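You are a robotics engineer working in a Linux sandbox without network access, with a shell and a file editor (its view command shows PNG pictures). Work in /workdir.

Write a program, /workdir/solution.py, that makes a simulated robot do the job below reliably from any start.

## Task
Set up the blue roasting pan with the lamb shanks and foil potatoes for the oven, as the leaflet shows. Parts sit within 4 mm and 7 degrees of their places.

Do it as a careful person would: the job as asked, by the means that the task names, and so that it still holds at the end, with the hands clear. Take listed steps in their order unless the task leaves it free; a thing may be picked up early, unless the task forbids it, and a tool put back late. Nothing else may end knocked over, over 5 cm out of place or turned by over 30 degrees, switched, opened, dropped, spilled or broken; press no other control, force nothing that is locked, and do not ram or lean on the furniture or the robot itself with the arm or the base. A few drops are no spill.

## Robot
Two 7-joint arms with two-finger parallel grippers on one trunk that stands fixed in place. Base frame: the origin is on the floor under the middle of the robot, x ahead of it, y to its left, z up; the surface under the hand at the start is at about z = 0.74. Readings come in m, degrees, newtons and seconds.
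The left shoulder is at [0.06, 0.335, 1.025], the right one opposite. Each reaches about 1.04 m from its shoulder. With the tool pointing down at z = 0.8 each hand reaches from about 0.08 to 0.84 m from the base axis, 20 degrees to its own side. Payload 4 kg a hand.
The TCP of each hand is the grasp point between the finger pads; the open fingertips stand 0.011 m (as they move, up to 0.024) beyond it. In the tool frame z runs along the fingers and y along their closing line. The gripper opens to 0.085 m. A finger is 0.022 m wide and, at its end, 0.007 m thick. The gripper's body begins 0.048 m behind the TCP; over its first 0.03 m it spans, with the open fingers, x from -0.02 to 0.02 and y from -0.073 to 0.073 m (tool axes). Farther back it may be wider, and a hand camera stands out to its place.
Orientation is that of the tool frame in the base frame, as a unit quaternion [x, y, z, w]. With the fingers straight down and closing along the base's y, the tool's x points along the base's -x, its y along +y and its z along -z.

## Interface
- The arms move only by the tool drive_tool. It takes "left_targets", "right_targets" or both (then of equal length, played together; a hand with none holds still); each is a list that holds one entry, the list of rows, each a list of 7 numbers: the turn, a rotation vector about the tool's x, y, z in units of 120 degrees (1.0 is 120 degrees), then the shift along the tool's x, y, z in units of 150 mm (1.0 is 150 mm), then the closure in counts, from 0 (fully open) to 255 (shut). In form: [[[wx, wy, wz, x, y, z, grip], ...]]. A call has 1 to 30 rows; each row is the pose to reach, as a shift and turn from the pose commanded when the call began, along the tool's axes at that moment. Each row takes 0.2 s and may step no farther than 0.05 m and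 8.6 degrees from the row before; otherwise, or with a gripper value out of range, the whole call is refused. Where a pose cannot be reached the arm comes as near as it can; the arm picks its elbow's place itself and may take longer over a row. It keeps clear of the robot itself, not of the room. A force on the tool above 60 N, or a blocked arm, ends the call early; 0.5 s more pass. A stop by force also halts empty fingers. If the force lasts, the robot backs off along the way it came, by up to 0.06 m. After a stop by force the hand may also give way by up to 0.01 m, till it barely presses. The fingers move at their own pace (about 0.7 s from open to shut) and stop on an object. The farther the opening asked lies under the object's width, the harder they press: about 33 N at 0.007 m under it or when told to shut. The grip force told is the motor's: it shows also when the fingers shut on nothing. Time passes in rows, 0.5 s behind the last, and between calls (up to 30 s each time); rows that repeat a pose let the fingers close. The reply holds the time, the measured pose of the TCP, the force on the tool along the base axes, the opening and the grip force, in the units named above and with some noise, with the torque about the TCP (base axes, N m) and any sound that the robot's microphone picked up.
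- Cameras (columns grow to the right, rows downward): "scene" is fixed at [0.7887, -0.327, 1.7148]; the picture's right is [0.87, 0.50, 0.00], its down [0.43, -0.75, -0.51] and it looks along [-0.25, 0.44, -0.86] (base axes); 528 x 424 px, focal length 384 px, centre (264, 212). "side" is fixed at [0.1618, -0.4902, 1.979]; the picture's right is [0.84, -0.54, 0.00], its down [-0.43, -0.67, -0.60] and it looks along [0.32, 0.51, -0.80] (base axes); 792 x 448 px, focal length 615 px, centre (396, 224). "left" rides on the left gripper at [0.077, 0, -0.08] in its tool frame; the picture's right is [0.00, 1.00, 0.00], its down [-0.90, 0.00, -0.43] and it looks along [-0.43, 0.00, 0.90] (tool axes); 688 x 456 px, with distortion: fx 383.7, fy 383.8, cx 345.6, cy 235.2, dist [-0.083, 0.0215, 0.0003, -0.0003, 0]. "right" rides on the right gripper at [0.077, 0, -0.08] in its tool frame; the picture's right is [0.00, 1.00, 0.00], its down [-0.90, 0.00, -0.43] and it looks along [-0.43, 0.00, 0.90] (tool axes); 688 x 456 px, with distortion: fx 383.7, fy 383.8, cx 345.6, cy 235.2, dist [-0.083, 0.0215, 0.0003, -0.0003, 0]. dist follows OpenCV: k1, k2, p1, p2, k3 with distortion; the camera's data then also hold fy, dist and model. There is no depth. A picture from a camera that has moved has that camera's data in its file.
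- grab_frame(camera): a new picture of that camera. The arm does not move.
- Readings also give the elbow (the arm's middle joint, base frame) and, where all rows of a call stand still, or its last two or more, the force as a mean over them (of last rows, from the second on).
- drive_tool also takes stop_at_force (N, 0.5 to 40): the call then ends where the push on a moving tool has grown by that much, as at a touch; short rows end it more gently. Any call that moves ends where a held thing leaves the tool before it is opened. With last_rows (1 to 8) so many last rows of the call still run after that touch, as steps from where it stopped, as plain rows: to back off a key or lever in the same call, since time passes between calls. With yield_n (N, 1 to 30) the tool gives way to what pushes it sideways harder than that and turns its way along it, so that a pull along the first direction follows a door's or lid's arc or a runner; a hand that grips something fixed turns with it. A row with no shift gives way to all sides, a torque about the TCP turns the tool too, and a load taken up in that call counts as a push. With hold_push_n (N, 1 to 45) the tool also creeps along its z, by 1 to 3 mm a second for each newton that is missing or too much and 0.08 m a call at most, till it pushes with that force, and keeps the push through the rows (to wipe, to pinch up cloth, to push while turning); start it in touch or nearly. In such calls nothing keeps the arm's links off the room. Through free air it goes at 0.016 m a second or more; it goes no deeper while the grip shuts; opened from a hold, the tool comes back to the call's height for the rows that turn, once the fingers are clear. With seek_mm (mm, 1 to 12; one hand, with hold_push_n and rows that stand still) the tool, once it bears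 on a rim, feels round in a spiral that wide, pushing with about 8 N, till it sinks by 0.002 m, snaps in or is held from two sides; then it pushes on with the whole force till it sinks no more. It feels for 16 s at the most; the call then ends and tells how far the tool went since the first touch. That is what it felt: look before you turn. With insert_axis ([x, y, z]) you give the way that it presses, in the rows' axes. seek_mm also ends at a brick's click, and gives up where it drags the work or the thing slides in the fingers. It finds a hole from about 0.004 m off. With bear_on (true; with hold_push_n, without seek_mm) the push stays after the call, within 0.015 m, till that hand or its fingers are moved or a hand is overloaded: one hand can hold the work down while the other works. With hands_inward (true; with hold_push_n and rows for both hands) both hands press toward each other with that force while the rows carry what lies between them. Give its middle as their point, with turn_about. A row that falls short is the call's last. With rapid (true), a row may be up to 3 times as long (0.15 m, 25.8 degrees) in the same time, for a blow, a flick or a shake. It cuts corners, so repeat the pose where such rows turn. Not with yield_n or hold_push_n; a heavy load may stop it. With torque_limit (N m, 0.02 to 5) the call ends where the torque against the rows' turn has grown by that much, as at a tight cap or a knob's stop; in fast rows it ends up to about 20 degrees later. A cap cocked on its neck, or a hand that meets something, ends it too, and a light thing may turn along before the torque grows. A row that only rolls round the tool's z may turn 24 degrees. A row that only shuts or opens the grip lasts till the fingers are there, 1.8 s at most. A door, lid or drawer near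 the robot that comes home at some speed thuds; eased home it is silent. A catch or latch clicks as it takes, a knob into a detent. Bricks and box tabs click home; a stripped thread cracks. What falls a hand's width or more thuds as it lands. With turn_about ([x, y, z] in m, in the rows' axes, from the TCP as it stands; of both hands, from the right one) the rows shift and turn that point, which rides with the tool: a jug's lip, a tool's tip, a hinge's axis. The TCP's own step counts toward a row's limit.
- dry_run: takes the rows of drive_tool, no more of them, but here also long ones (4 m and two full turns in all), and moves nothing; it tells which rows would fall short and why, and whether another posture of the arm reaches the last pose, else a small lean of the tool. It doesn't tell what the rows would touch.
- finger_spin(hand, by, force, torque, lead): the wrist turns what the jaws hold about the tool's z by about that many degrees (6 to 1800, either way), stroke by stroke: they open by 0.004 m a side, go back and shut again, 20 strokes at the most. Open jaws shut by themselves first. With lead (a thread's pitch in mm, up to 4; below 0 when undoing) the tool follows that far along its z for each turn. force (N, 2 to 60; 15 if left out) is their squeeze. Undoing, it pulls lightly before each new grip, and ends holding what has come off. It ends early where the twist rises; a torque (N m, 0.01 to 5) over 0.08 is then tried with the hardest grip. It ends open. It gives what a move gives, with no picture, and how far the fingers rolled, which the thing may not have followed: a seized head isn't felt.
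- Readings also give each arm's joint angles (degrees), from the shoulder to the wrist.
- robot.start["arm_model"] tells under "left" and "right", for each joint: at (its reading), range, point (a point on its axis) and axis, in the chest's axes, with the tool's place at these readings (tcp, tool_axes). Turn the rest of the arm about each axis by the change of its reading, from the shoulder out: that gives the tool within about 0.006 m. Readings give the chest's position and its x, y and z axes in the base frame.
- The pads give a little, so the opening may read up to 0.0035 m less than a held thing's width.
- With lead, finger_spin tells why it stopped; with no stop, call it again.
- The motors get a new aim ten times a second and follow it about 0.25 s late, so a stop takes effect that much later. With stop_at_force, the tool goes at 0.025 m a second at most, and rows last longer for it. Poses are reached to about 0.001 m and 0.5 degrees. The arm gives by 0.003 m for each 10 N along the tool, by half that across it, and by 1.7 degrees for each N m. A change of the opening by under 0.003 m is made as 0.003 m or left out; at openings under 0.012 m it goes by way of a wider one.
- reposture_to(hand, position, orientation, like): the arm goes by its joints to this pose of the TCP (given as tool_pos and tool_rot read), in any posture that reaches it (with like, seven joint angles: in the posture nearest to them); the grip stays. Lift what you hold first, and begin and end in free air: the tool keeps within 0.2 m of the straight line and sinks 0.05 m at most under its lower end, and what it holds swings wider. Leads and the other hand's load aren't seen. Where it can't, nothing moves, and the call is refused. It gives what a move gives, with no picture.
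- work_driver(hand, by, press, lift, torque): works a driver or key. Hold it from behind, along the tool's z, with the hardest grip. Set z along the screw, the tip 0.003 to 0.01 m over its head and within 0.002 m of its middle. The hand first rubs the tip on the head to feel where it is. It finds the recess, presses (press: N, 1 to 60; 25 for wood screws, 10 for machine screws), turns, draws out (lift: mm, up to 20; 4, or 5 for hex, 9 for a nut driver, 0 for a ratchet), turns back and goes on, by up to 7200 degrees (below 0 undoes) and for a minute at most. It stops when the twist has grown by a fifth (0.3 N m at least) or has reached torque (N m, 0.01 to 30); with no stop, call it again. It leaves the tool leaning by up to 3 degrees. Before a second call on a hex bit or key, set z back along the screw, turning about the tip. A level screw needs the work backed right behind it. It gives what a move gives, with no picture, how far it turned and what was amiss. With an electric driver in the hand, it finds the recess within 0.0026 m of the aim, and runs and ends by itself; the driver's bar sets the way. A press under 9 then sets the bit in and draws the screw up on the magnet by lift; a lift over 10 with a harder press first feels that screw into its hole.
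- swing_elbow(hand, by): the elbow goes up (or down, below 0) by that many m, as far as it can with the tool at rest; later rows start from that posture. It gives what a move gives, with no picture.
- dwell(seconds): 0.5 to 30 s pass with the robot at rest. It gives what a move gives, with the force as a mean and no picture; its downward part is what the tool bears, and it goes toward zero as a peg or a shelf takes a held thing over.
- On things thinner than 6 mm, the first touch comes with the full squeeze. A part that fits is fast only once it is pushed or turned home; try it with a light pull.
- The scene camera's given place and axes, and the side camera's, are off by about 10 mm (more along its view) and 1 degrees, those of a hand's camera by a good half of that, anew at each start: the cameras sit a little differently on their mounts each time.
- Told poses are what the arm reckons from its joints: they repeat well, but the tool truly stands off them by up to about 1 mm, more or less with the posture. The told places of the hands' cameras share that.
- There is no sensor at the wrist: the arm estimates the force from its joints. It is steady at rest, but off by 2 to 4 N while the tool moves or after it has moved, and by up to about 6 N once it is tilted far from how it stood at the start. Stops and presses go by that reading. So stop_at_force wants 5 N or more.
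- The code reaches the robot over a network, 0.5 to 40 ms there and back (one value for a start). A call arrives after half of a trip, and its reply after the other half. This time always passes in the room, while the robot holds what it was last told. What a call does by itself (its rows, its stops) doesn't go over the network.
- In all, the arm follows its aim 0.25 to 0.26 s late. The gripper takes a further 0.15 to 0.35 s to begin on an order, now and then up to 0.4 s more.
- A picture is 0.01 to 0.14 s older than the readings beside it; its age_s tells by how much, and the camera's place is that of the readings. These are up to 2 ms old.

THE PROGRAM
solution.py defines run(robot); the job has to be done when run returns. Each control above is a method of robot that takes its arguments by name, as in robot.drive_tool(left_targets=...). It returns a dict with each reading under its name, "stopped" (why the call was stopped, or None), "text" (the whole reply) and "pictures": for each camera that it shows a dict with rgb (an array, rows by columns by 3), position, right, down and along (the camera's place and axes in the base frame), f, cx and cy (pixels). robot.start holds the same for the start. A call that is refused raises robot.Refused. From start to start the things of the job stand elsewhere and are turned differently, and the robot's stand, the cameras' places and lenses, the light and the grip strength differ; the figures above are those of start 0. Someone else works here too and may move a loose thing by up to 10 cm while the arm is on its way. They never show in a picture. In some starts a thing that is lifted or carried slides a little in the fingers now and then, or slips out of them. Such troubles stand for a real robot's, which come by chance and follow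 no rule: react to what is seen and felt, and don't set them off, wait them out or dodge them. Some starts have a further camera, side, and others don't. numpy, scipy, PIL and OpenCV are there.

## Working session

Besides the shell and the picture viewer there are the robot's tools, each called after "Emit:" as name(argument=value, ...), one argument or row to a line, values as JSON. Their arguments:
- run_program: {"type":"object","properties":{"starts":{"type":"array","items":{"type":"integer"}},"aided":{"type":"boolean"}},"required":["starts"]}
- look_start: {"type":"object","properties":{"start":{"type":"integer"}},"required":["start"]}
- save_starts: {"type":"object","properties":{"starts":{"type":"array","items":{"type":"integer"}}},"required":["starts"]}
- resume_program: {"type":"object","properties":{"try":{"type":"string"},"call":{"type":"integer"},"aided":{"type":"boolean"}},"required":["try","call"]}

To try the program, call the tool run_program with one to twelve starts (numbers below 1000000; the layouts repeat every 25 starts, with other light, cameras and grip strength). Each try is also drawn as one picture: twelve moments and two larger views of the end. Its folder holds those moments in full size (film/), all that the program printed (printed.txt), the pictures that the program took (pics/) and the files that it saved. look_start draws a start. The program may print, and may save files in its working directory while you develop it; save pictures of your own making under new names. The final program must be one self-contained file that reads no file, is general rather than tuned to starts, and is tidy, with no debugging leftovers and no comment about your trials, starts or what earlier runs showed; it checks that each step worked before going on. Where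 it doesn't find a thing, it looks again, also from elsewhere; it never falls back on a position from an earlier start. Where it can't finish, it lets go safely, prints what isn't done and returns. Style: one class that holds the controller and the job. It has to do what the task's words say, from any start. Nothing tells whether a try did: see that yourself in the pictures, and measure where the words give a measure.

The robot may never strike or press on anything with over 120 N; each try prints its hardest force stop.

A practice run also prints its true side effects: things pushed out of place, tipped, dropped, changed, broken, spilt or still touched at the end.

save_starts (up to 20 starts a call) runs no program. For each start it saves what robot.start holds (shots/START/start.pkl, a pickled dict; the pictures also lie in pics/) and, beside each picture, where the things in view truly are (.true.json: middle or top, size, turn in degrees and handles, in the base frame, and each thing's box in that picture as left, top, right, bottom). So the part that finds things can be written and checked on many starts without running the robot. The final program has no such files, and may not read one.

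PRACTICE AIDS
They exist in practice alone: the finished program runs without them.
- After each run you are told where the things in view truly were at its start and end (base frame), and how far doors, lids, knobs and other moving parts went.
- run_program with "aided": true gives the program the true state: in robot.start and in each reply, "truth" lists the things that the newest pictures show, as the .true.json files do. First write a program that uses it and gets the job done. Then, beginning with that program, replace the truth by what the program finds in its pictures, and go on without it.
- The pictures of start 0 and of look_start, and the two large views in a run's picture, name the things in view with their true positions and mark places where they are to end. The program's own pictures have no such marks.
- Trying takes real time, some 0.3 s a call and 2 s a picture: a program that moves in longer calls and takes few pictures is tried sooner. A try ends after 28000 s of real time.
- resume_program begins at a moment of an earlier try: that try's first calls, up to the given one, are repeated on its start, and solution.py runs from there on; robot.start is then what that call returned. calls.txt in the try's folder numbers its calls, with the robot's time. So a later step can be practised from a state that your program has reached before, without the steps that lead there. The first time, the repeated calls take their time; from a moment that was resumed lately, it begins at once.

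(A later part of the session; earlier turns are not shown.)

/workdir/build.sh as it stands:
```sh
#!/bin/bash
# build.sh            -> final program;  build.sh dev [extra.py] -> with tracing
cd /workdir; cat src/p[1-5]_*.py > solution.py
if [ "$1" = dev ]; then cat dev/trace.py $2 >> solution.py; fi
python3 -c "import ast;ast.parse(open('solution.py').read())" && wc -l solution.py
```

```bash
cd /workdir && cat src/p2*.py src/p3*.py
```

```text
# ---------------------------------------------------------------- shapes

def finger_solids(opening):
    half, tip = opening / 2 / MM, fingertip(opening) / MM
    pad = [(0, 0), (7.5, 0), (13, 14), (13, 38), (0, 38)]
    link = [(half + 3, tip - 38), (half + 14, tip - 30), (half + 33, tip - 42), (half + 33, tip - 50),
            (70, -78), (70, -90), (5, -90), (5, -70)]
    solids = []
    for side in (-1, 1):
        solids.append(solid([(x, side * (half + y), tip - z) for x in (-11, 11) for y, z in pad]))
        solids.append(solid([(x, side * y, z) for x in (-19, 19) for y, z in link]))
    return solids


HAND_BODY = (placed(frame(pitch=90), [lathe([(75, 40), (90, 47), (360, 47)], sides=12)])
             + [box((-53, 0), (-30, 30), (-116, -80)), box((0, 100), (-16, 16), (-110, -76)),
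                box((0, 85), (-46, 46), (-165, -130))])


@functools.cache
def hand_points(opening):
    fingers = finger_solids(opening)
    return np.vstack([surface(fingers[::2], 3 * MM), surface(fingers[1::2], 7 * MM), surface(HAND_BODY, 18 * MM)])


def crowding(poses, opening, solids):
    """A cost that rises as the hand comes nearer to the solids, and is infinite where it would meet them."""
    least = np.inf
    for pose in poses:
        least = min(least, gap(apply(pose, hand_points(opening)), solids, 0.015))
        if least < -0.4 * MM:
            return np.inf
    return 60 * math.exp(-least / (2.5 * MM))


def rounded_rectangle(half_x, half_y, radius, zs):
    angles = np.radians(np.arange(0, 91, 22.5))
    return solid([(sx * (half_x - radius + radius * math.cos(a)), sy * (half_y - radius + radius * math.sin(a)), z)
                  for sx in (-1, 1) for sy in (-1, 1) for a in angles for z in zs])


PAN_LINING = rounded_rectangle(95.5, 139.5, 3, (-0.1, 0))
PAN_WALLS = ([box((103 * s, 107 * s), (-150, 150), (-5, 47)) for s in (-1, 1)]
             + [box((-107, 107), (146 * s, 150 * s), (-5, 47)) for s in (-1, 1)])


def lid(xs, ys, z):
    return box(xs, ys, (z - 0.1, z))


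TEETH = ((-58, -44), (-22, 22), (44, 58))
POTATO = lathe([(40 * math.cos(a), 0.1 + 26 * math.sin(a) ** 0.85) for a in np.linspace(0, math.pi, 17)], 24 / 26)
MEAT = lathe([(-80.5, 12), (-79, 23), (-75, 27), (-67, 29), (-54, 29.5), (-31, 29), (-14, 26.5), (1, 21.3), (30, 9.8)])
BONE = [lathe([(23, 8.6), (65, 8.6)]), lathe([(51, 6), (72, 13.2), (76, 13.2), (78.5, 9)])]
KNOB = placed(frame(pitch=-90), [lathe([(20, 8.7), (28, 8.7)]), lathe([(-24, 5), (20, 5)])])


def spread_over(xs, ys):
    return np.array(list(itertools.product(xs, ys)), float) * MM


def bar_stencil(half_x, half_y, margin):
    """Points within a rectangle, beside it and beyond its ends."""
    xs, ys = np.linspace(3 - half_x, half_x - 3, 13), np.linspace(2.5 - half_y, half_y - 2.5, 5)
    beside = [side * (half_y + margin * k) for side in (-1, 1) for k in (1, 2, 3)]
    return Record(twofold=True, zones=[(1, spread_over(xs, ys)), (-1.2, spread_over(xs, beside)),
                                       (-0.4, spread_over([-half_x - margin, half_x + margin], ys))])


def round_stencil(profile, margin, twofold):
    """Points within an outline that is given by (x, half width) pairs, and round it."""
    xs = np.linspace(profile[0][0], profile[-1][0], 13)
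    halves = np.interp(xs, *zip(*profile))
    inside = [(x, half * share) for x, half in zip(xs, halves) for share in (-1, -0.5, 0, 0.5, 1)]
    around = [(x, side * (half + margin)) for x, half in zip(xs, halves) for side in (-1, 1)]
    around += [(x, y) for x in (xs[0] - margin, xs[-1] + margin) for y in (-12, -6, 0, 6, 12)]
    return Record(twofold=twofold, zones=[(1, np.array(inside) * MM), (-1, np.array(around) * MM)])


def ring_of(half_x, half_y):
    along = np.linspace(-0.9, 0.9, 9)
    return np.vstack([spread_over(along * half_x, [-half_y, half_y]), spread_over([-half_x, half_x], along * half_y)])


def grips(point, width, depth, openings, rolls=(0,), turns=(0,), pitches=(0, -10, 10, -20, 20, -30, 30), cost=0):
    """Ways to hold a thing at a point, as poses of the tool in its frame, with the fingertips so deep beyond."""
    reach_in = DOWN @ frame([0, 0, depth * MM - fingertip(width * MM)])
    return [Record(pose=frame(np.array(point) * MM, turn) @ frame(roll=roll) @ frame(pitch=pitch) @ reach_in,
                   point=point, width=width * MM, openings=[opening * MM for opening in openings],
                   cost=cost + 0.8 * abs(roll) + 0.4 * abs(pitch))
            for turn, roll, pitch in itertools.product(turns, rolls, pitches)]


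SHANK_ROLLS = (0, 10, -10, 20, -20, 25, -25, 30)
BONE_GRIPS = grips((41, 0, 0), 17, 7, (34, 26), (0, 20, -20, 30, -30, 40, -40), (0, 180), (0, -15, 15, -30, 30))


def oval(half_x, half_y, count):
    return np.array([towards(angle)[:2] for angle in np.arange(count) * 360 / count]) * [half_x * MM, half_y * MM]


RIM_STENCIL = Record(twofold=True, zones=[(0.7, oval(20, 8, 12)), (-1, oval(37, 23, 24)), (0.7, oval(44, 29, 24))])
PAN_STENCIL = Record(twofold=True, zones=[(1, ring_of(104, 147)), (-0.5, ring_of(80, 122)), (-0.5, ring_of(128, 175))])
PAN_FRAME = np.c_[ring_of(14.5, 60.5) + [46 * MM, 76 * MM], np.full(36, 4 * MM)]
BLUE_RIM = np.array([1.5, 0, -1.5])
DARK_RIM = np.array([-0.6, -0.6, -0.6])

# edges: the solids whose outlines show; height: of the middle; level: of the stencil; spread, tumbled: how far
# the pose may be off (mm, degrees) if it lies flat and if not; match: the least agreement of a true outline;
# fitted: whether its seat holds it in place.
KINDS = {
    "rack": Record(
        solids=[box((-97, 97), (-67, 67), (-28, -16))] + KNOB, edges=[lid((-97, 97), (-67, 67), -16), KNOB[0]],
        height=28 * MM, colour="grey", level=12 * MM, stencil=bar_stencil(95, 65, 6),
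        spread=(5, 5, 2, 4, 0, 0), tumbled=(8, 8, 14, 4, 10, 10), match=0.7, fitted=True,
        grips=grips((0, 0, 20), 17.6, 12, (40,), turns=range(-90, 90, 15), pitches=range(0, -56, -5))),
    "shank": Record(
        solids=[MEAT] + BONE, edges=[MEAT] + BONE, height=29 * MM, colour="meat", level=33 * MM,
        stencil=round_stencil([(-75, 20), (-32, 24), (0, 17), (24, 7)], 12, False),
        spread=(5, 5, 5, 5, 2, 0), tumbled=(8, 8, 12, 6, 12, 0), match=0.48, fitted=False,
        grips=grips((-14, 0, 0), 55, 4, (72, 60), SHANK_ROLLS, (0, 180))
        + grips((-4, 0, 0), 52, 4, (70, 56), SHANK_ROLLS, (0, 180), cost=8)
        + grips((4, 0, 0), 46, 4, (62, 51), SHANK_ROLLS, (0, 180), cost=60)),
    "potato": Record(
        solids=[POTATO], edges=[POTATO], height=24 * MM, colour="grey", level=30 * MM,
        stencil=round_stencil([(-31, 5), (-22, 14), (0, 18), (22, 14), (31, 5)], 11, True),
        spread=(4, 4, 3, 5, 0, 0), tumbled=(5, 5, 10, 8, 10, 0), match=0.45, fitted=False,
        grips=grips((0, 0, 0), 51, 4, (68, 60, 55), (0, 10, -10, 20, -20))
        + grips((0, 0, 0), 79, 3, (85,), (0, 5, -5, 10, -10), (90,), cost=80)),
    "rest": Record(
        solids=[box((-58, 58), (-12, 12), (-21, -16)), box((-58, 58), (-1.5, 1.5), (-21, -3))]
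        + [box(xs, (-1.5, 1.5), (-3, 21)) for xs in TEETH],
        edges=[lid((-58, 58), (-12.1, 12.1), -15)] + [lid(xs, (-1.3, 1.3), 21) for xs in TEETH],
        height=21 * MM, colour="grey", level=5 * MM, stencil=bar_stencil(58, 12, 4),
        spread=(5, 5, 2, 5, 0, 0), tumbled=(6, 6, 12, 5, 12, 14), match=0.62, fitted=True,
        grips=grips((0, 0, 0), 3.5, -1, (20, 13))),
    "divider": Record(
        solids=[box((-101, 101), (-1.3, 1.3), (-22, 22)), box((-80, 80), (-8, 8), (-22, -20))],
        edges=[lid((-101, 101), (-1.2, 1.2), 22), lid((-80, 80), (-8, 8), -20)],
        height=22 * MM, colour="grey", level=2 * MM, stencil=bar_stencil(80, 8, 4),
        spread=(5, 5, 2, 4, 0, 0), tumbled=(6, 6, 14, 4, 10, 14), match=0.62, fitted=True,
        grips=[grip for x in (0, -35, 35) for grip in grips((x, 0, 0), 2.8, 6, (20, 13), cost=abs(x))]),
}

# The leaflet's steps in their order: a kind, its place over the middle of the pan's floor (mm), its yaw.
SEATS = [("divider", (0, 0, 22), 0), ("rest", (46, 76, 21), 90), ("rack", (0, -77, 28), 0),
         ("shank", (0, 109, 29), 0), ("shank", (0, 43, 29), 0),
         ("potato", (48, -110, 28), 0), ("potato", (-48, -110, 28), 0),
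         ("potato", (48, -44, 28), 0), ("potato", (-48, -44, 28), 0)]


# ---------------------------------------------------------------- pictures

def develop(shot, tool, opening):
    """A picture of the hand camera, with what is needed to measure in it."""
    told = np.eye(4)
    told[:3, :3] = Rotation.from_matrix(np.array([shot["right"], shot["down"], shot["along"]]).T).as_matrix()
    told[:3, 3] = apply(tool, LENS)
    return Record(rgb=cv2.GaussianBlur(np.asarray(shot["rgb"], np.float32), (0, 0), 0.9), told=told, pose=told,
                  focal=np.array([shot["f"], shot.get("fy", shot["f"])]), centre=np.array([shot["cx"], shot["cy"]]),
                  dist=np.array(shot.get("dist", np.zeros(5)), float), fingers=placed(tool, finger_solids(opening)))


def pixels(picture, points):
    """Where points given in the camera's frame lie in the picture."""
    flat = np.clip(points[:, :2] / np.maximum(points[:, 2:], 1e-3), -1.5, 1.5)
    k1, k2, p1, p2, k3 = picture.dist
    x, y = flat.T
    r = x * x + y * y
    gain = 1 + r * (k1 + r * (k2 + r * k3))
    bent = np.c_[x * gain + 2 * p1 * x * y + p2 * (r + 2 * x * x), y * gain + p1 * (r + 2 * y * y) + 2 * p2 * x * y]
    return bent * picture.focal + picture.centre


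def within(picture, spots, border=4):
    height, width = picture.rgb.shape[:2]
    return ((spots >= border) & (spots <= [width - 1 - border, height - 1 - border])).all(axis=-1)


def shows(picture, point, border=25):
    spot = pixels(picture, apply(inverse(picture.pose), point[None]))
    return within(picture, spot, border)[0] and not hidden(point[None], picture.pose[:3, 3], picture.fingers, 3 * MM)[0]


def sample(image, spots):
    spots = spots.astype(np.float32)
    return cv2.remap(image, spots[..., 0], spots[..., 1], cv2.INTER_LINEAR, borderMode=cv2.BORDER_REPLICATE)


def outline(piece, to_camera, spacing):
    """Evenly spaced points on a solid's outline as the camera sees it, and the way the outline runs there."""
    seen = apply(to_camera, piece.corners)
    flat = seen[:, :2] / np.maximum(seen[:, 2:], 1e-3)
    ring = cv2.convexHull(flat.astype(np.float32), returnPoints=False).ravel()
    ring = np.append(ring, ring[0])
    lengths = norm(np.diff(flat[ring], axis=0), axis=1) * seen[ring[1:], 2].clip(0.02)
    ends = np.r_[0, np.cumsum(lengths)]
    count = max(4, int(ends[-1] / spacing))
    marks = (np.arange(count) + 0.5) * ends[-1] / count
    sides = np.searchsorted(ends, marks) - 1
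    runs = np.diff(piece.corners[ring], axis=0)[sides]
    points = piece.corners[ring[sides]] + runs * ((marks - ends[sides]) / lengths[sides])[:, None]
    return points, runs / norm(runs, axis=1, keepdims=True)


def edges_across(picture, spots, normals, reach, cue, count=6):
    """The strongest edges along each outward normal: their offsets in pixels and their weights from 0 to 1.

    A cue tells how the colour inside differs from that outside; without one any change counts.
    """
    offsets = np.arange(-reach - 2, reach + 3.0)
    line = spots[:, None] + offsets[:, None] * normals[:, None]
    aside = (normals[:, ::-1] * [1, -1])[:, None]
    strip = sum(sample(picture.rgb, line + aside * step) for step in (-2, 0, 2)) / 3
    change, level = strip[:, 2:] - strip[:, :-2], (strip[:, 2:] + strip[:, :-2]) / 2
    brightness = norm(level, axis=2) + 1e-6
    shading = (change * level).sum(axis=2) / brightness
    size = np.sqrt(shading ** 2 + 9 * np.maximum((change ** 2).sum(axis=2) - shading ** 2, 0))
    if cue is not None:
        size = np.maximum(-change @ cue, 0)
    before, here, after = size[:, :-2], size[:, 1:-1], size[:, 2:]
    contrast = (here / (brightness[:, 1:-1] + 40)) ** 2
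    weights = np.where((here > before) & (here >= after), contrast / (contrast + 0.08 ** 2), 0)
    spot = offsets[2:-2] + (0.5 * (before - after) / np.minimum(before - 2 * here + after, -1e-6)).clip(-1, 1)
    best = np.argsort(-weights, axis=1)[:, :count]
    return np.take_along_axis(spot, best, 1), np.take_along_axis(weights, best, 1)


def fit_outline(pictures, pieces, solids, to_camera, spread, reaches, blockers=(), swell=3 * MM, cue=None):
    """Finds the unknowns that lay the outlines of the pieces on the edges in the pictures.

    to_camera(unknowns, picture) leads from the thing's frame to the camera's, spread is how far each
    unknown may be off, and reaches are the search widths of the passes in pixels. The result holds the
    unknowns, how well the edges agree (0 to 1) and the share of the outline that was in view.
    """
    spread = np.asarray(spread, float)
    free = np.flatnonzero(spread)
    random = np.random.default_rng(0)
    scaled = np.zeros(len(free))
    result = Record(unknowns=0 * spread, match=0.0, share=0.0)

    def unknowns(values):
        full = np.zeros(len(spread))
        full[free] = values * spread[free]
        return full

    for reach in reaches:
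        slopes, offsets, weights, total = [], [], [], 0
        for picture in pictures:
            view = to_camera(unknowns(scaled), picture)
            points, runs = map(np.vstack, zip(*(outline(piece, view, 4 * MM) for piece in pieces)))
            showing = ~hidden(points, inverse(view)[:3, 3], solids)
            total += showing.sum()
            spots, world, eye = pixels(picture, apply(view, points)), apply(picture.pose @ view, points), picture.pose[:3, 3]
            showing &= within(picture, spots) & ~hidden(world, eye, picture.fingers, swell) & ~hidden(world, eye, blockers)
            if not showing.any():
                continue
            points, runs, spots = points[showing], runs[showing], spots[showing]
            along = pixels(picture, apply(view, points + runs * MM)) - spots
            normals = along[:, ::-1] * [1, -1] / (norm(along, axis=1, keepdims=True) + 1e-9)
            moves = [pixels(picture, apply(to_camera(unknowns(scaled + step), picture), points)) - spots
                     for step in 0.01 * np.eye(len(free))]
            slopes.append(100 * np.einsum("knd,nd->nk", moves, normals))
            found = edges_across(picture, spots, normals, reach, cue)
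            offsets.append(found[0])
            weights.append(found[1])
        if sum(map(len, slopes)) < 12:
            return Record(unknowns=0 * spread, match=0.0, share=0.0)
        slopes, offsets, weights = np.vstack(slopes), np.vstack(offsets), np.vstack(weights)
        leverage = np.sqrt(np.einsum("nk,kl,nl->n", slopes, inverse(slopes.T @ slopes + np.eye(len(free))), slopes))
        votes = leverage / leverage.sum()

        def agreement(steps, width):
            misses = offsets.astype(np.float32) - (steps @ slopes.T).astype(np.float32)[..., None]
            return weights.astype(np.float32) * np.exp(-0.5 * np.minimum((misses / width) ** 2, 30))

        def merit(steps, width):
            return agreement(steps, width).max(axis=-1) @ votes - 0.004 * ((scaled + steps) ** 2).sum(axis=-1)

        def settle(step, widths):
            for width in widths:
                pull = agreement(step, width)
                hold = pull.max(axis=1) / 4
                aim = (pull * offsets).sum(axis=1) / (pull.sum(axis=1) + 1e-9)
                step = np.linalg.solve(slopes.T * hold @ slopes + np.eye(len(free)), slopes.T @ (hold * aim) - scaled)
            return step

        stiffness = np.eye(len(free)) + slopes.T @ slopes / len(slopes) / (0.3 * reach) ** 2 * len(free)
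        scatter = np.linalg.cholesky(inverse(stiffness))
        step = np.zeros(len(free))
        for size in (1.2, 0.5, 0.2):
            steps = step + size * np.r_[np.zeros((1, len(free))), random.normal(size=(400, len(free)))] @ scatter.T
            step = steps[np.argmax(merit(steps, max(1.2, 0.1 * size * reach)))]
        step = max(settle(step, np.geomspace(2, 1, 6)), settle(0 * step, np.geomspace(reach / 2, 1, 14)),
                   key=lambda step: merit(step, 1.5))
        scaled = scaled + step
        result = Record(unknowns=unknowns(scaled), match=agreement(step, 1.5).max(axis=1) @ votes,
                        share=len(slopes) / max(total, 1))
    return result
```

```bash
cd /workdir && cat src/p4*.py dev/trace.py
```

```text
# ---------------------------------------------------------------- colour maps

def tones(rgb):
    """Lightness, warmth and greenness, as logarithms so that light and colour cast only shift them."""
    red, green, blue = np.moveaxis(np.log(rgb + 10), -1, 0)
    return np.stack([(red + green + blue) / 3, red - blue, green - (red + blue) / 2], axis=-1)


def ramp(values, none, full):
    return np.clip((values - none) / (full - none), 0, 1)


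def likeness(colour, tone):
    """How much tones, taken relative to the wooden top, are of the named colour (0 to 1)."""
    light, warm, green = np.moveaxis(tone, -1, 0)
    if colour == "blue":
        return ramp(warm, -0.58, -0.72)
    if colour == "grey":
        return ramp(warm, -0.28, -0.39) * ramp(warm, -0.72, -0.6) * ramp(light, -1.0, -0.7)
    if colour == "meat":
        return ramp(green, -0.06, -0.11) * ramp(green, -0.27, -0.21) * ramp(warm, -0.36, -0.24) * ramp(light, -0.15, -0.35)
    if colour == "bright":
        return ramp(light, -1.0, 0.7)
    if colour == "red":
        return ramp(green, -0.2, -0.26) * ramp(warm, -0.3, -0.1)
    return ramp(warm, -0.22, -0.14) * ramp(np.abs(green), 0.08, 0.05)


def tones_at(picture, points, blockers=()):
    """The tones at points of the room, NaN where the picture does not show them."""
    spots = pixels(picture, apply(inverse(picture.pose), points))
    shown = np.flatnonzero(within(picture, spots))
    eye = picture.pose[:3, 3]
    shown = shown[~hidden(points[shown], eye, picture.fingers, 3 * MM) & ~hidden(points[shown], eye, blockers)]
    result = np.full((len(points), 3), np.nan, np.float32)
    columns, rows = spots[shown].round().astype(int).T
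    result[shown] = tones(picture.rgb[rows, columns])
    return result


def known_mean(values, axis=None, least=0.0):
    """The mean of the values that are not NaN; NaN where no more than the share `least` of them is known."""
    known = np.isfinite(values)
    mean = np.where(known, values, 0).sum(axis=axis) / np.maximum(known.sum(axis=axis), 1)
    return np.where(known.mean(axis=axis) > least, mean, np.nan)


def colour_map(pictures, wood, colour, area, height, blockers=()):
    """A plan of a level area (x from, x to, y from, y to): how much each cell is of a colour."""
    xs, ys = np.arange(area[0], area[1], CELL), np.arange(area[2], area[3], CELL)
    points = np.stack(np.broadcast_arrays(xs[:, None], ys, height), axis=-1).reshape(-1, 3)
    views = [likeness(colour, tones_at(picture, points, blockers) - wood) for picture in pictures]
    cells = (known_mean(np.array(views), axis=0) + np.fmax.reduce(views)) / 2
    return Record(xs=xs, ys=ys, height=height, cells=cells.reshape(len(xs), len(ys)))


def best_matches(plan, stencil, count):
    """The poses at which the plan is most nearly filled inside a stencil and empty round it, with their scores."""
    border = 120
    cells = np.pad(plan.cells, border, constant_values=np.nan)
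    width = 2 * int(norm(stencil.zones[0][1], axis=1).min() / CELL) + 1
    near = cv2.dilate((plan.cells > 0.5).astype(np.uint8), np.ones((width, width), np.uint8))
    places = 2 * np.argwhere(near[::2, ::2])
    if not len(places):
        return []
    index = (places + border) @ [cells.shape[1], 1]
    yaws = np.arange(0, 180 if stencil.twofold else 360, 5)
    scores = np.zeros((len(yaws), len(places)))
    for row, yaw in zip(scores, yaws):
        for weight, points in stencil.zones:
            offsets = (points @ frame(yaw=yaw)[:2, :2].T / CELL).round().astype(int) @ [cells.shape[1], 1]
            row += weight * np.nan_to_num(known_mean(cells.ravel()[index[:, None] + offsets], 1, 0.4), nan=0.4)
    best, scores, found = scores.argmax(axis=0), scores.max(axis=0), []
    while len(found) < count and scores.max() > 0.25:
        k = scores.argmax()
        found.append((frame([plan.xs[places[k, 0]], plan.ys[places[k, 1]], plan.height], yaws[best[k]]), scores[k]))
        scores[norm(places - places[k], axis=1) * CELL < 0.035] = 0
    return found


def end_of_top(pictures, wood, start, angle, width, length):
    """How far from a point the top ends, along a strip that runs at this angle."""
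    steps = np.arange(0, length, CELL)
    across = np.linspace(-width / 2, width / 2, 41)[:, None] * towards(angle + 90)
    points = (start + steps[:, None, None] * towards(angle) + across).reshape(-1, 3)
    views = [tones_at(picture, points) - wood for picture in pictures]
    top = np.fmax.reduce([likeness(colour, view) for view in views for colour in ("wood", "red")])
    shares = np.nan_to_num(top).reshape(len(steps), -1).mean(axis=1)
    falls = [shares[k - 10:k].mean() - 2 * shares[k:k + 15].mean() for k in range(10, len(steps) - 1)]
    return steps[9 + np.argmax(falls)]


def fit_foil(picture, wood, pose):
    """The pose of a potato outside the pan, or None.

    Foil mirrors the top at its rim, so the outline hardly shows; the grey core within it does.
    """
    cells = spread_over(range(-50, 51), range(-34, 35))
    for halves in ((50, 34), (47, 31), (44, 28), (44, 28)):
        window = cells[norm(cells / halves, axis=1) < MM]
        light, warm, _ = np.nan_to_num(tones_at(picture, apply(pose, np.c_[window, np.full(len(window), 8 * MM)])) - wood).T
        core = ramp(warm, -0.15, -0.3) * (light > -0.8) + 1e-6
        middle = core @ window / core.sum()
        (xx, xy), (_, yy) = (window - middle).T * core @ (window - middle) / core.sum()
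        pose = nudged(pose, [*middle, 0, heading([xx - yy, 2 * xy]) / 2, 0, 0])
    return pose if 1700 < core.sum() < 3000 and 2.1 < xx / yy < 4.5 and norm(middle) < MM else None


# ======================= DEV ONLY =======================
import pickle as _pk, time as _time
np.set_printoptions(precision=1, suppress=True, linewidth=200)
_f = open('dev.txt', 'w')
_NAMES={'pan divider':('divider',90),'bone rest':('rest',0),'potato rack':('rack',90),'lamb shank':('shank',0),'foil-wrapped potato':('potato',0),'blue roasting pan':('pan',90)}
def log(*a): _f.write(' '.join(map(str, a)) + '\n'); _f.flush()
class Spy:
    def __init__(s, robot): s.r = robot; s.start = robot.start; s.Refused = robot.Refused; s.n = 0; s.truth = robot.start.get('truth'); s.t = 0; s.hook = None; s.pics = []
    def __getattr__(s, name):
        def call(**k):
            o = getattr(s.r, name)(**k); s.n += 1; s.truth = o.get('truth', s.truth); s.t = o.get('time_s', s.t)
            for l in o['text'].split('\n'):
                if not l.startswith(('time_s','left_','right_','chest','left joints','right joints','taken','stops so')) and l.strip(): log('      !', s.n, l[:190])
            return o
        return call
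class Dev(RoastingJob):
    def true(s, kind, pose):
        L = [(frame(t['centre'], t['yaw'] + _NAMES[t['name']][1]), t) for t in (s.robot.truth or []) if _NAMES.get(t['name'], 'x')[0] == kind]
        if not L or pose is None: return ''
        T, t = min(L, key=lambda a: norm((a[0] - pose)[:3, 3])); D = inverse(levelled(pose)) @ T
        return 'TRUE-off %s %.0f tilt %s' % (D[:3, 3] * 1000, wrap(heading(D[:3, 0]), 360 if kind == 'shank' else 180), t['tilt'])
    def at(s, pose):
        return 'None' if pose is None else '%s %.1f%s' % ((pose - s.pan)[:3, 3] * 1000, heading(pose[:3, 0]), ' T%.0f' % tilt(pose) if 2 < tilt(pose) < 120 else '')
    def name(s, part): return '%s%d' % (part.kind, [p is part for p in s.parts].index(True))
    def L(s, *a): log('%3d t=%.0f' % (s.robot.n, s.robot.t), *a)
    def snap(s):
        p = super().snap(); s.robot.pics.append((s.robot.n, sys._getframe(1).f_code.co_name + '/' + sys._getframe(2).f_code.co_name, s.robot.truth, s.tool(), s.reply['left_opening']))
        _pk.dump(s.robot.pics, open('log.pkl', 'wb')); return p
    def calibrate(s):
        super().calibrate(); s.L('pan', s.pan[:2, 3] * 1000, round(heading(s.pan[:3, 0]), 2), s.true('pan', s.pan), 'mount', s.mount[:3, 3] * 1000); _pk.dump((s.mount, s.pan, s.wood), open('cal.pkl', 'wb'))
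    def survey(s):
        super().survey(); s.L('top', round(s.top.front - s.pan[0, 3], 3), round(s.top.left - s.pan[1, 3], 3), [(p.kind, s.at(p.pose)) for p in s.parts])
    def measure(s, part, guess, pictures, tumbled=False):
        r = super().measure(part, guess, pictures, tumbled); c = sys._getframe(1).f_code.co_name
        if c != 'attempt': s.L('   ', c, s.name(part), len(pictures), s.at(r[0]), 'm%.2f' % r[1], s.true(part.kind, r[0]))
        else: s._m.append((r[1], r[0]))
        return r
    def recognise(s, part, pictures, area, certainty, *a):
        s._m = []; r = super().recognise(part, pictures, area, certainty, *a)
        m = [x for x, p in s._m if p is r]; o = [x for x, p in s._m if r is None or apart(p, r) > 0.008]
        s.L('    see', s.name(part), len(pictures), certainty, s.at(r), 'm%.2f other %.2f' % (max(m + [0]), max(o + [0])), s.true(part.kind, r)); return r
    def take(s, part, plan):
        z = plan.grip.pose[:3, 2]
        s.L('take', s.name(part), 'c%.0f x%d w%.0f o%.0f r%.0f (%d,%d)' % (plan.cost, plan.grip.point[0], plan.grip.width * 1000, plan.opening * 1000, plan.release * 1000, round(math.degrees(math.asin(z[0]))), round(math.degrees(math.asin(z[1])))), '->', s.at(plan.place @ inverse(plan.hold)))
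        r = super().take(part, plan); s.L('  took' if r else '  NOT-TAKEN', s.reply['left_opening'], s.true(part.kind, s.tool() @ inverse(plan.hold))); return r
    def carry(s, part, plan, place):
        r = super().carry(part, plan, place); s.L('  carried' if r else '  SLIPPED', s.reply['left_opening'], s.at(s.tool()), s.true(part.kind, s.tool() @ inverse(plan.hold))); return r
    def lower(s, part, plan, place):
        r = super().lower(part, plan, place); s.L('  lowered' if r else '  BLOCKED', (s.tool() - place)[:3, 3] * 1000, s.reply['left_force'], s.reply['left_opening'], s.true(part.kind, place @ inverse(plan.hold))); return r
    def book(s, part):
        super().book(part); seat = s.seat_of(part)
        if seat: s.L('SEATED', s.name(part), seat.place, (inverse(seat.pose) @ part.pose)[:3, 3] * 1000, s.true(part.kind, seat.pose))
    def make_way(s, part, seat): s.L('MAKE-WAY', s.name(part)); super().make_way(part, seat)
    def work_on(s, seat): s.L('== seat', seat.kind, seat.place, 'try', seat.tries + 1, 'cpu %.0f' % _time.process_time()); super().work_on(seat)
import sys
def run(robot):
    job = Dev(Spy(robot)); job.run(); log('END t', job.robot.t, 'calls', job.robot.n, 'pics', len(job.robot.pics), 'open', len(job.open_seats()), 'tries', [s.tries for s in job.seats])
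```

```bash
cd /workdir && sed -n 1,330p src/p5*.py
```

```text
# ---------------------------------------------------------------- the job

class Stuck(Exception):
    """The job cannot go on."""


class RoastingJob:
    """Drives the left arm and its camera, keeps track of the parts, and works through the leaflet."""

    def __init__(self, robot):
        self.robot = robot
        self.reply = robot.start
        self.opening = OPEN
        self.mount = np.eye(4)
        self.overview = []
        self.wood = self.pan = self.top = self.bare = self.held = self.last_seen = None
        self.room = [box((-1000, 2000), (-2000, 2000), (0, TABLE / MM))]
        self.seats = [Record(kind=kind, place=place, yaw=yaw, pose=None, part=None, tries=0) for kind, place, yaw in SEATS]
        self.parts = [Record(kind=kind, pose=None, picture=None, failed=[])
                      for kind in KINDS for seat in self.seats if seat.kind == kind]

    def run(self):
        try:
            self.make_room()
            self.calibrate()
            self.survey()
            while self.open_seats():
                self.work_on(self.open_seats()[0])
                if not self.open_seats():
                    self.review()
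        except (Stuck, self.robot.Refused) as reason:
            print(f"Cannot go on: {reason}")
        finally:
            self.withdraw()
        for seat in self.open_seats():
            print(f"Not done: the {seat.kind} is not in its place at {seat.place[:2]} mm from the pan's middle.")
        if not self.open_seats():
            print("The pan is set up as the leaflet shows.")

    # ------------------------------------------------------------ moving

    def tool(self):
        pose = frame(self.reply["left_tool_pos"])
        pose[:3, :3] = Rotation.from_quat(self.reply["left_tool_rot"]).as_matrix()
        return pose

    def stance(self):
        """The tool's stance, with the yaw counted as the wrist is wound."""
        return stance_of(self.tool(), bearing(self.tool()[:3, 3]) - self.reply["left_joint angles"][6])

    def drive(self, poses, **options):
        back, rows = inverse(self.tool()), []
        self.last_seen = None
        for pose in poses:
            turn = Rotation.from_matrix((back @ pose)[:3, :3]).as_rotvec(degrees=True)
            rows.append(np.r_[turn / 120, (back @ pose)[:3, 3] / 0.15, 255 * (1 - self.opening / OPEN)].tolist())
        self.reply = self.robot.drive_tool(left_targets=[rows], **options)
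        return not self.reply["stopped"]

    def follow(self, stances, step, **options):
        """Goes through the stances; False if something stopped the arm on its way."""
        path = path_through([self.stance()] + stances, step)
        for first in range(0, len(path), 22):
            if not self.drive([pose_of(stance) for stance in path[first:first + 22]], **options):
                return False
        return True

    def move(self, goal, step=0.02, **options):
        return self.follow([eased(stance_of(goal, self.stance()[3]))], step, **options)

    def set_fingers(self, opening):
        self.opening = opening
        self.drive([self.tool()])

    def travel(self, goal, load=None):
        """Goes up, across and down to the goal, by way of open space if the direct way is tight."""
        start, end = self.stance(), eased(stance_of(goal, bearing(goal[:3, 3]) + 8))
        height = max(start[2], end[2], 0 if load is not None else TABLE + 0.13)
        up, over = (eased(np.r_[stance[:2], height, stance[3:]]) for stance in (start, end))
        way = [up, over, end]
        if self.top:
            limits = [self.pan[0, 3], self.top.left - 0.17]
            detour = [np.r_[np.minimum(stance[:2], limits), stance[2:]] for stance in (up, over)]
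            points = hand_points(OPEN) if load is None else np.vstack([hand_points(OPEN), load])
            gaps = [gap(apply(pose_of(stance), points), self.room) for stance in path_through([up, over], 0.03)]
            if min(gaps) < 0.02 and norm(up - over) > 0.05:
                way = [up, *detour, over, end]
        return self.follow(way, 0.04 if load is None else 0.025)

    def make_room(self):
        """Parks the right arm, and brings the left one into a posture that serves the whole top."""
        self.robot.reposture_to(hand="right", position=[0.35, -0.42, 1.08], orientation=[1, 0, 0, 0],
                                like=[-15, 0, 0, 100, 0, 80, 15])
        pose = pose_of([0.5, SHOULDER[1], 1.08, 0, 18, 0])
        self.reply = self.robot.reposture_to(hand="left", position=pose[:3, 3].tolist(), like=[0, 15, 0, 95, 0, 55, 0],
                                             orientation=Rotation.from_matrix(pose[:3, :3]).as_quat().tolist())

    def withdraw(self):
        try:
            if self.held:
                self.put_back(*self.held)
            self.travel(pose_of([0.45, SHOULDER[1], 1.05, 0, 10, 0]))
        except self.robot.Refused as reason:
            print(f"The arm stays where it is: {reason}")

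    # ------------------------------------------------------------ looking

    def snap(self):
        shot = self.robot.grab_frame(camera="left")["pictures"]["left"]
        picture = develop(shot, self.tool(), min(self.reply["left_opening"], OPEN))
        picture.pose = picture.told @ self.mount
        return picture

    def look_at(self, target, distance=0.24, slant=0):
        """A picture from straight above the target, or at a slant, as nearly as reach and room allow."""
        options = itertools.product((0, 30, -30, 60, -60, 90, -90), range(-30, 41, 10), range(-30, 31, 10))
        for turn, *more in sorted(options, key=lambda option: norm(option[1:]) + 0.12 * abs(option[0])):
            yaw = bearing(target) + turn
            pose = aimed_at(target, distance, yaw, 25 * towards(yaw)[:2] + slant * towards(yaw + 90)[:2] + more)
            if reachable(pose) and gap(apply(pose, hand_points(OPEN)), self.room) > 0.025:
                self.opening = OPEN
                self.travel(pose)
                break
        return self.snap()

    def look_round(self, offsets, distance):
        return [self.look_at(self.pan[:3, 3] + [x, y, 0], distance) for x, y in offsets]

    def calibrate(self):
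        """Finds the pan, and on it both its exact place and how the camera sits on the hand."""
        pictures = []
        for shift in (0, -0.15, 0.12, -0.3):
            self.travel(pose_of([0.52, SHOULDER[1] + shift, 1.1, 0, 20, 0]))
            pictures.append(self.snap())
            top = np.c_[spread_over(range(330, 600, 10), range(0, 600, 10)), np.full(27 * 60, TABLE)]
            self.wood = np.nanmedian(np.vstack([tones_at(picture, top) for picture in pictures]), axis=0)
            plan = colour_map(pictures, self.wood, "blue", (0.35, 1.0, -0.2, 0.8), TABLE + 0.04)
            for rough, score in best_matches(plan, PAN_STENCIL, 1):
                rough = frame([*rough[:2, 3], TABLE + PAN_FLOOR], wrap(heading(rough[:3, 0]), 180))
                if score > 0.5 and self.measure_pan(rough, pictures):
                    return
        raise Stuck("the pan is not to be seen")

    def measure_pan(self, rough, pictures):
        for yaw, lean, distance in ((0, 25, 0.3), (-80, 12, 0.28), (80, 12, 0.28), (0, 0, 0.22)):
            self.travel(aimed_at(rough[:3, 3], distance, yaw, (lean, 0)))
            pictures.append(self.snap())
        fit = fit_outline(pictures[-5:], [PAN_LINING], PAN_WALLS,
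                          lambda u, picture: inverse(nudged(picture.told, u[6:])) @ nudged(rough, u[:6]),
                          [0.01, 0.01, 0.001, 2, 0, 0, 0.006, 0.006, 0.009, 0.7, 0.7, 0.7], (30, 20, 10, 5),
                          swell=8 * MM, cue=BLUE_RIM)
        if fit.match < 0.5:
            return False
        self.mount = nudged(np.eye(4), fit.unknowns[6:])
        for picture in pictures:
            picture.pose = picture.told @ self.mount
        pan = moved_to(nudged(rough, fit.unknowns[:6]), [*nudged(rough, fit.unknowns[:6])[:2, 3], rough[2, 3]])

        def shows_frame(pose):
            return known_mean(np.array([likeness("blue", tones_at(picture, apply(pose, PAN_FRAME)) - self.wood)
                                        for picture in pictures]))

        self.pan = max(pan, pan @ frame(yaw=180), key=shows_frame)
        for seat in self.seats:
            seat.pose = self.pan @ frame(np.array(seat.place) * MM, seat.yaw)
        self.overview = pictures
        return True

    def measure_room(self):
        """Finds where the top ends: at its front edge, at the wall on the left, and at the leaflet behind the pan."""
        x, y = self.pan[:2, 3]
        front = x - 0.12 - end_of_top(self.overview, self.wood, np.array([x - 0.12, y, TABLE]), 180, 0.5, 0.6)
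        left = y + 0.16 + end_of_top(self.overview, self.wood, np.array([x - 0.15, y + 0.16, TABLE]), 90, 0.5, 0.6)
        back = x + 0.11 + end_of_top(self.overview, self.wood, np.array([x + 0.11, y + 0.03, TABLE]), 0, 0.16, 0.2)
        self.top = Record(front=front, left=left, area=(front + 0.006, 1.06, y - 0.62, left))
        wall = box((0, 1500), ((left + WALL_GAP) / MM, 2000), (700, 2000))
        leaflet, far_corner = (solid([(back / MM + dx, side / MM, TABLE / MM + dz) for side in sides
                                      for dx, dz in ((-4, 0), (136, 270), (220, 0))])
                               for sides in ((y - 0.215, left), (y - 1.0, y - 0.51)))
        self.room[1:] = placed(self.pan, PAN_WALLS) + [wall, leaflet, far_corner]

    def survey(self):
        """Looks over the top for the parts."""
        self.measure_room()
        self.overview += self.look_round(SURVEY, 0.4)
        self.measure_room()
        self.bare = colour_map(self.overview, self.wood, "wood", self.top.area, TABLE)
        for part in self.parts:
            part.pose = self.recognise(part, self.overview, self.top.area, LIKELY)
        for part in self.parts:
            if part.pose is None:
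                self.locate(part)

    # ------------------------------------------------------------ finding and measuring

    def in_pan(self, pose, margin=0.0):
        return (np.abs(apply(inverse(self.pan), pose[:3, 3])[:2]) < np.array([0.107, 0.15]) + margin).all()

    def others(self, *parts):
        return [other for other in self.parts if other.pose is not None and not any(other is part for part in parts)]

    def obstacles(self, *parts):
        return self.room + [piece for other in self.others(*parts) for piece in placed(other.pose, KINDS[other.kind].solids)]

    def lying(self, kind, pose, picture):
        """The pose, level and at the height of what it lies on: the pan's floor, the rack, the board or the top."""
        if self.in_pan(pose):
            floor = PAN_FLOOR + (RACK_FLOOR if kind == "potato" and apply(inverse(self.pan), pose[:3, 3])[1] < 0 else 0)
        else:
            ring = np.c_[oval(42, 42, 24) + pose[:2, 3], np.full(24, TABLE + BOARD)]
            tone = tones_at(picture, ring) - self.wood
            floor = BOARD if np.nansum(likeness("red", tone)) > np.nansum(likeness("wood", tone)) else 0
        return moved_to(levelled(pose), [*pose[:2, 3], TABLE + floor + KINDS[kind].height])

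    def measure(self, part, guess, pictures, tumbled=False):
        """The part's pose near a guess, and how well the pictures agree with it (0 to 1)."""
        kind, foil = KINDS[part.kind], part.kind == "potato"
        if foil and not self.in_pan(guess):
            pose = None if tumbled else fit_foil(pictures[0], self.wood, guess)
            return (guess, 0.0) if pose is None else (pose, 0.9)
        spread = np.array(kind.tumbled if tumbled else kind.spread) * [MM, MM, MM, 1, 1, 1]
        fit = fit_outline(pictures, kind.edges, kind.solids, lambda u, picture: inverse(picture.pose) @ nudged(guess, u),
                          spread, (36, 22, 12, 6) if tumbled else (14, 6), self.obstacles(part)[1:],
                          cue=DARK_RIM if foil else None)
        return nudged(guess, fit.unknowns), fit.match * min(1.0, fit.share / 0.35)

    def seeds(self, part, pictures, area, guess):
        """Rough poses at which the part may be: where its colour and shape show, at the guess, in a seat nearby."""
        kind, blockers = KINDS[part.kind], self.obstacles(part)[1:]
        plan = colour_map(pictures, self.wood, kind.colour, area, TABLE + kind.level, blockers)
        seeds = best_matches(plan, kind.stencil, 5)
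        if guess is not None:
            seeds += [(guess, 0)] + [(seat.pose, 0) for seat in self.open_seats(part) if apart(seat.pose, guess) < 0.1]
            if part.kind == "potato" and self.in_pan(guess, 0.05):
                plan = colour_map(pictures, self.wood, "bright", self.area_round(self.pan, 0.15), plan.height, blockers)
                seeds += [(pose, 0) for pose, _ in best_matches(plan, RIM_STENCIL, 8) if self.in_pan(pose)]
        return seeds

    def recognise(self, part, pictures, area, certainty, guess=None, refuted=()):
        """The pose in the area at which the pictures show the part best, or None if none has that certainty.

        A part that does not lie flat anywhere is tried as having tumbled on to something.
        """
        kind, blockers, finds = KINDS[part.kind], self.obstacles(part)[1:], []

        def attempt(seed, showing, score=0.0, tumbled=False):
            pose, match = self.measure(part, seed, showing, tumbled)
            if part.kind == "potato" and not self.in_pan(pose):
                match = max(match * (1 + 0.1 * score), 0.44 * score)
            if gap(pose[None, :3, 3], blockers) > 8 * MM and sum(apart(pose, place) < 0.02 for place in refuted) < 2:
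                merit = match - 0.07 * tumbled - (0 if guess is None else min(apart(pose, guess), 0.1))
                finds.append(Record(pose=pose, match=match, merit=merit, seed=seed, showing=showing))
                finds.sort(key=lambda find: -find.merit)

        for seed, score in self.seeds(part, pictures, area, guess):
            showing = sorted((picture for picture in pictures if shows(picture, seed[:3, 3])),
                             key=lambda picture: apart(picture.pose, seed))[:2]
            if showing:
                attempt(self.lying(part.kind, seed, showing[0]), showing, score)
                if seed is guess:
                    attempt(seed, showing, tumbled=tilt(seed) > 4)
        if finds and finds[0].match < kind.match + 0.12:
            for find, rise in itertools.product(finds[:4], (0.012, 0.04)):
                sight = find.showing[0].pose[:3, 3] - find.seed[:3, 3]
                attempt(shifted(find.seed, sight * rise / sight[2]), find.showing, tumbled=True)
        return finds[0].pose if finds and finds[0].match > certainty * kind.match else None

    def searches(self, pose):
        """Ever wider sets of pictures in which to search for a part that was last known at this pose."""
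        if pose is not None:
            if self.in_pan(pose, 0.05):
                for offset in PAN_QUARTERS:
                    yield self.look_round([offset], 0.26)
            yield [self.look_at(pose[:3, 3], 0.38)]
        for offsets in (SURVEY, WIDER_SURVEY):
            pictures = self.look_round(offsets, 0.4)
            yield pictures
            yield pictures

    def locate(self, part):
        """Measures a part from straight above; where it is not there, searches for it."""
        last, guess, refuted = part.pose, part.pose, []
        searches = self.searches(last)
        part.pose = None
        while len(refuted) < 14:
            if guess is None:
                pictures = next(searches, None)
                if pictures is None:
                    break
                guess = self.recognise(part, pictures, self.top.area, LIKELY, last, refuted)
                continue
            picture = self.look_at(guess[:3, 3], 0.24 + 0.02 * (len(refuted) % 2))
            self.refresh(picture, self.others(part))
            found = self.recognise(part, [picture], self.area_round(guess), 1.0, guess)
            if found is not None and apart(found, guess) < 0.03:
                if tilt(found) > 4 or abs(found - self.lying(part.kind, found, picture))[2, 3] > 6 * MM:
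                    found = self.measure(part, found, [picture, self.look_at(found[:3, 3], 0.24, 25)], True)[0]
                part.pose, part.picture = found, picture
                self.last_seen = part
                self.book(part)
                return
            refuted.append(guess)
            guess = found if found is not None else self.recognise(part, [picture], self.area_round(guess), LIKELY, guess, refuted + [guess])
        raise Stuck(f"a {part.kind} is not to be found")

    def area_round(self, pose, half=0.22):
        (x, y), area = pose[:2, 3], self.top.area
        return max(x - half, area[0]), x + half, y - half, min(y + half, area[3])

    def refresh(self, picture, parts):
        """Measures afresh those parts that the picture shows from above and that could have been moved."""
        for part in parts:
            fixed = KINDS[part.kind].fitted and self.seat_of(part)
            if not fixed and apart(picture.pose, part.pose) < 0.09 and shows(picture, part.pose[:3, 3], 70):
                pose, match = self.measure(part, part.pose, [picture])
                if match > LIKELY * KINDS[part.kind].match:
                    part.pose = pose
                seat = self.seat_of(part)
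                if seat and (match < LIKELY * KINDS[part.kind].match or not self.sits(part, seat, 1.25)):
                    seat.part = None

    # ------------------------------------------------------------ keeping track of the seats

    def open_seats(self, part=None):
        return [seat for seat in self.seats
                if (seat.part is None or seat.part is part) and (part is None or seat.kind == part.kind)]

    def seat_of(self, part):
```

```bash
cd /workdir && sed -n '331,$p' src/p5*.py
```

```text
        return next((seat for seat in self.seats if seat.part is part), None)

    def sits(self, part, seat, leniency=1.0):
        offset = inverse(seat.pose) @ part.pose
        turn = wrap(heading(offset[:3, 0]), 180 if KINDS[part.kind].stencil.twofold else 360)
        leniency = max(leniency, 1.25 if seat.tries > 2 else 1.0)
        return norm(offset[:2, 3]) < 3 * MM * leniency and max(abs(turn), tilt(offset)) < 4.8 * leniency and abs(offset[2, 3]) < 5 * MM

    def book(self, part):
        for seat in self.open_seats(part):
            seat.part = part if self.sits(part, seat) else None

    # ------------------------------------------------------------ planning

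    def plan(self, part, goals, grips=None, ignoring=None):
        """The easiest way to take a part and to set it down at one of the goals, or None if there is no room."""
        kind = KINDS[part.kind]
        flips = [frame(yaw=yaw) for yaw in ((0, 180) if kind.stencil.twofold else (0,))]
        start = levelled(part.pose, 4)
        options = []
        for grip, flip, goal, other_flip in itertools.product(grips or kind.grips, flips, goals, flips):
            pick, place = start @ flip @ grip.pose, goal @ other_flip @ grip.pose
            if all(reachable(pose) and reachable(raised(pose, 0.075), 0.025) for pose in (pick, place)):
                turns = [abs(wrap(heading(pose[:3, 0]) - bearing(pose[:3, 3]))) for pose in (pick, place)]
                cost = grip.cost + 0.05 * sum(turns) + 40 * sum(grip is failed for failed in part.failed)
                options.append(Record(cost=cost, grip=grip, hold=flip @ grip.pose, pick=pick, place=place, goal=goal))
        around = self.obstacles(part, ignoring)
        ground = placed(frame(start[:3, 3] - [0, 0, kind.height]), [box((-90, 90), (-90, 90), (-20, 0))])
        before = around + ground + placed(start, kind.solids)
        best = None
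        for option in sorted(options, key=lambda option: option.cost):
            if best and option.cost >= best.cost:
                break
            cost, option.opening = min((crowding(approach(option.pick), opening, before), opening)
                                       for opening in option.grip.openings)
            option.cost += cost
            if option.cost < (best.cost if best else np.inf):
                after = around + placed(option.goal, kind.solids)
                cost, option.release = min((crowding(approach(option.place), opening, after), opening)
                                           for opening in option.grip.openings)
                option.cost += cost + max(crowding([raised(pose, 0.012), raised(pose, 0.03)], option.grip.width, around)
                                          for pose in (option.pick, option.place)) / 2
                if option.cost < (best.cost if best else np.inf):
                    best = option
        return best

    def plan_into(self, part, seat, ignoring=None):
        """The plan for a seat, if no loose part lies in it."""
        loose = [piece for other in self.others(part, ignoring) if not self.seat_of(other)
                 for piece in placed(other.pose, KINDS[other.kind].solids)]
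        if gap(apply(seat.pose, surface(KINDS[part.kind].solids, 6 * MM)), loose) > -1 * MM:
            return self.plan(part, [seat.pose], ignoring=ignoring)
        return None

    def roomy(self, part, pose):
        return gap(apply(pose, surface(KINDS[part.kind].solids, 12 * MM)), self.obstacles(part)[1:], 0.04) > 0.033

    def bare_spots(self, part):
        """Poses on the bare top with room all round them, the nearest first."""
        bare = cv2.blur(np.nan_to_num(self.bare.cells).astype(np.float32), (60, 60), borderType=cv2.BORDER_CONSTANT)
        cells = np.argwhere(bare[::15, ::15] > 0.9) * 15
        spots = [moved_to(levelled(part.pose), [self.bare.xs[i], self.bare.ys[j], TABLE + KINDS[part.kind].height])
                 for i, j in cells]
        spots = [spot for spot in spots if self.top.front + 0.14 < spot[0, 3] < self.pan[0, 3] + 0.05
                 and spot[1, 3] < self.top.left - 0.12 and apart(spot, part.pose) > 0.06]
        spots.sort(key=lambda spot: apart(spot, part.pose))
        return list(itertools.islice((spot for spot in spots if self.roomy(part, spot)), 2))

    # ------------------------------------------------------------ handling

    def holding(self, plan):
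        return abs(self.reply["left_opening"] - plan.grip.width) < 0.002 + 0.1 * plan.grip.width

    def back_off(self):
        self.move(self.tool() @ frame([0, 0, -HOVER]), step=0.012)

    def take(self, part, plan):
        """Checks from close by that the part has stayed where it was, and grips it."""
        self.opening = plan.opening
        self.travel(plan.pick @ frame([0, 0, -HOVER]))
        picture = self.snap()
        pose, match = self.measure(part, part.pose, [picture])
        if match < LIKELY * KINDS[part.kind].match or apart(pose, part.pose) > 9 * MM:
            return False
        part.pose = self.measure(part, part.pose, [part.picture, picture])[0]
        plan.pick = levelled(part.pose, 4) @ plan.hold
        self.move(plan.pick @ frame([0, 0, -0.04]))
        self.move(plan.pick, stop_at_force=10)
        if norm((self.tool() - plan.pick)[:3, 3]) < 4 * MM:
            self.set_fingers(0)
            if self.holding(plan):
                self.held = part, plan
                return True
            self.set_fingers(plan.opening)
        part.failed.append(plan.grip)
        self.back_off()
        return False

    def carry(self, part, plan, place):
        """Brings what the hand holds to above a place; False if it has slipped out."""
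        load = apply(inverse(plan.hold), surface(KINDS[part.kind].solids, 12 * MM))

        def lifted(pose):
            return raised(pose, max(0, TABLE + CARRY - apply(pose, load)[:, 2].min()))

        for _ in range(3):
            arrived = self.move(lifted(self.tool())) and self.holding(plan) and self.travel(lifted(place), load)
            if arrived or not self.holding(plan):
                break
        return arrived and self.holding(plan)

    def lower(self, part, plan, place):
        """Lowers what the hand holds until it bears; False if it stays too high."""
        def short():
            return self.tool()[2, 3] - place[2, 3]

        if self.move(raised(place, 8 * MM), stop_at_force=8):
            self.move(raised(place, -1.5 * MM), step=2 * MM, stop_at_force=7)
        if short() > 2.5 * MM and self.holding(plan):
            if KINDS[part.kind].fitted and self.in_pan(place):
                down = (self.tool()[:3, :3].T @ [0, 0, -1]).tolist()
                self.drive([self.tool()] * 2, hold_push_n=12, seek_mm=4, insert_axis=down)
            else:
                self.move(raised(place, -1.5 * MM), step=3 * MM, stop_at_force=10)
        return short() < 9 * MM

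    def let_go(self, part, plan, opening):
        part.pose = self.tool() @ inverse(plan.hold)
        self.set_fingers(opening)
        self.held = None
        self.back_off()

    def put_back(self, part, plan):
        if self.carry(part, plan, plan.pick):
            self.lower(part, plan, plan.pick)
        self.let_go(part, plan, plan.opening)

    def transfer(self, part, plan):
        if self.take(part, plan):
            seated = self.carry(part, plan, plan.place) and self.lower(part, plan, plan.place)
            if seated or not self.holding(plan):
                self.let_go(part, plan, plan.release)
            else:
                part.failed.append(plan.grip)
                self.put_back(part, plan)

    def put_aside(self, part):
        """Moves a part to where it has room. A shank that cannot be lifted is drawn there by its bone."""
        seat = self.seat_of(part)
        plan = self.plan(part, self.bare_spots(part))
        if plan:
            if seat:
                seat.part = None
            self.transfer(part, plan)
        elif part.kind == "shank" and not self.in_pan(part.pose):
            goals = (shifted(levelled(part.pose), distance * towards(angle))
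                     for distance in (0.07, 0.1) for angle in (-90, -135, -45, 180, 0, 135, 45, 90))
            goals = [goal for goal in goals if self.roomy(part, goal) and goal[1, 3] < self.top.left - 0.09]
            plan = self.plan(part, goals[:2], BONE_GRIPS)
            if plan and self.take(part, plan):
                self.move(raised(plan.pick, 2 * MM))
                self.move(raised(plan.place, 2 * MM), step=0.005, stop_at_force=20)
                self.move(raised(self.tool(), -2 * MM))
                self.let_go(part, plan, plan.release)
        if plan:
            self.locate(part)
        return plan is not None

    # ------------------------------------------------------------ the steps

    def work_on(self, seat):
        """Makes one attempt at a seat: the nearest thing to do for it is done, and its outcome is measured."""
        seat.tries += 1
        if seat.tries > 10:
            raise Stuck(f"the {seat.kind} will not go into its place")
        loose = [part for part in self.parts if part.kind == seat.kind and not self.seat_of(part)]
        part = min(loose, key=lambda part: (not self.in_pan(part.pose), apart(part.pose, seat.pose)))
        if len(loose) > 1 and not self.in_pan(part.pose):
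            part = self.easiest(loose, seat)
        if not self.just_seen(part):
            self.locate(part)
        if self.seat_of(part) or (KINDS[part.kind].fitted and tilt(part.pose) > 6 and self.put_aside(part)):
            return
        plan = self.plan_into(part, seat)
        if plan:
            self.transfer(part, plan)
            self.locate(part)
        else:
            self.make_way(part, seat)

    def easiest(self, parts, seat):
        """The part to take next: the one nearest to the wall, unless another is much easier to take."""
        parts = sorted(parts, key=lambda part: -part.pose[1, 3])
        costs = []
        for part in parts:
            plan = self.plan_into(part, seat)
            costs.append(plan.cost if plan else 1000 + 100 * len(part.failed) + part.pose[1, 3])
            if costs[-1] < 130:
                break
        return parts[np.argmin(costs)]

    def just_seen(self, part):
        return self.last_seen is part

    def make_way(self, part, seat):
        """Moves whatever keeps a part from its seat, or else the part itself."""
        near = [other for other in self.others(part) if min(apart(other.pose, pose) for pose in (part.pose, seat.pose)) < 0.18
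                and not (KINDS[other.kind].fitted and self.seat_of(other))]
        for other in sorted(near, key=lambda other: self.seat_of(other) is not None):
            if self.plan_into(part, seat, ignoring=other):
                self.locate(other)
                if self.put_aside(other):
                    return
        if not self.just_seen(part):
            self.locate(part)
        self.put_aside(part)

    def review(self):
        """Looks at both halves of the pan once more; a part that has shifted loses its seat."""
        for y in (0.076, -0.077):
            self.refresh(self.look_at(apply(self.pan, [0, y, 0.028])), self.parts)


def run(robot):
    RoastingJob(robot).run()
```

```bash
cd /workdir && ./build.sh dev
```

```text
1254 solution.py
```

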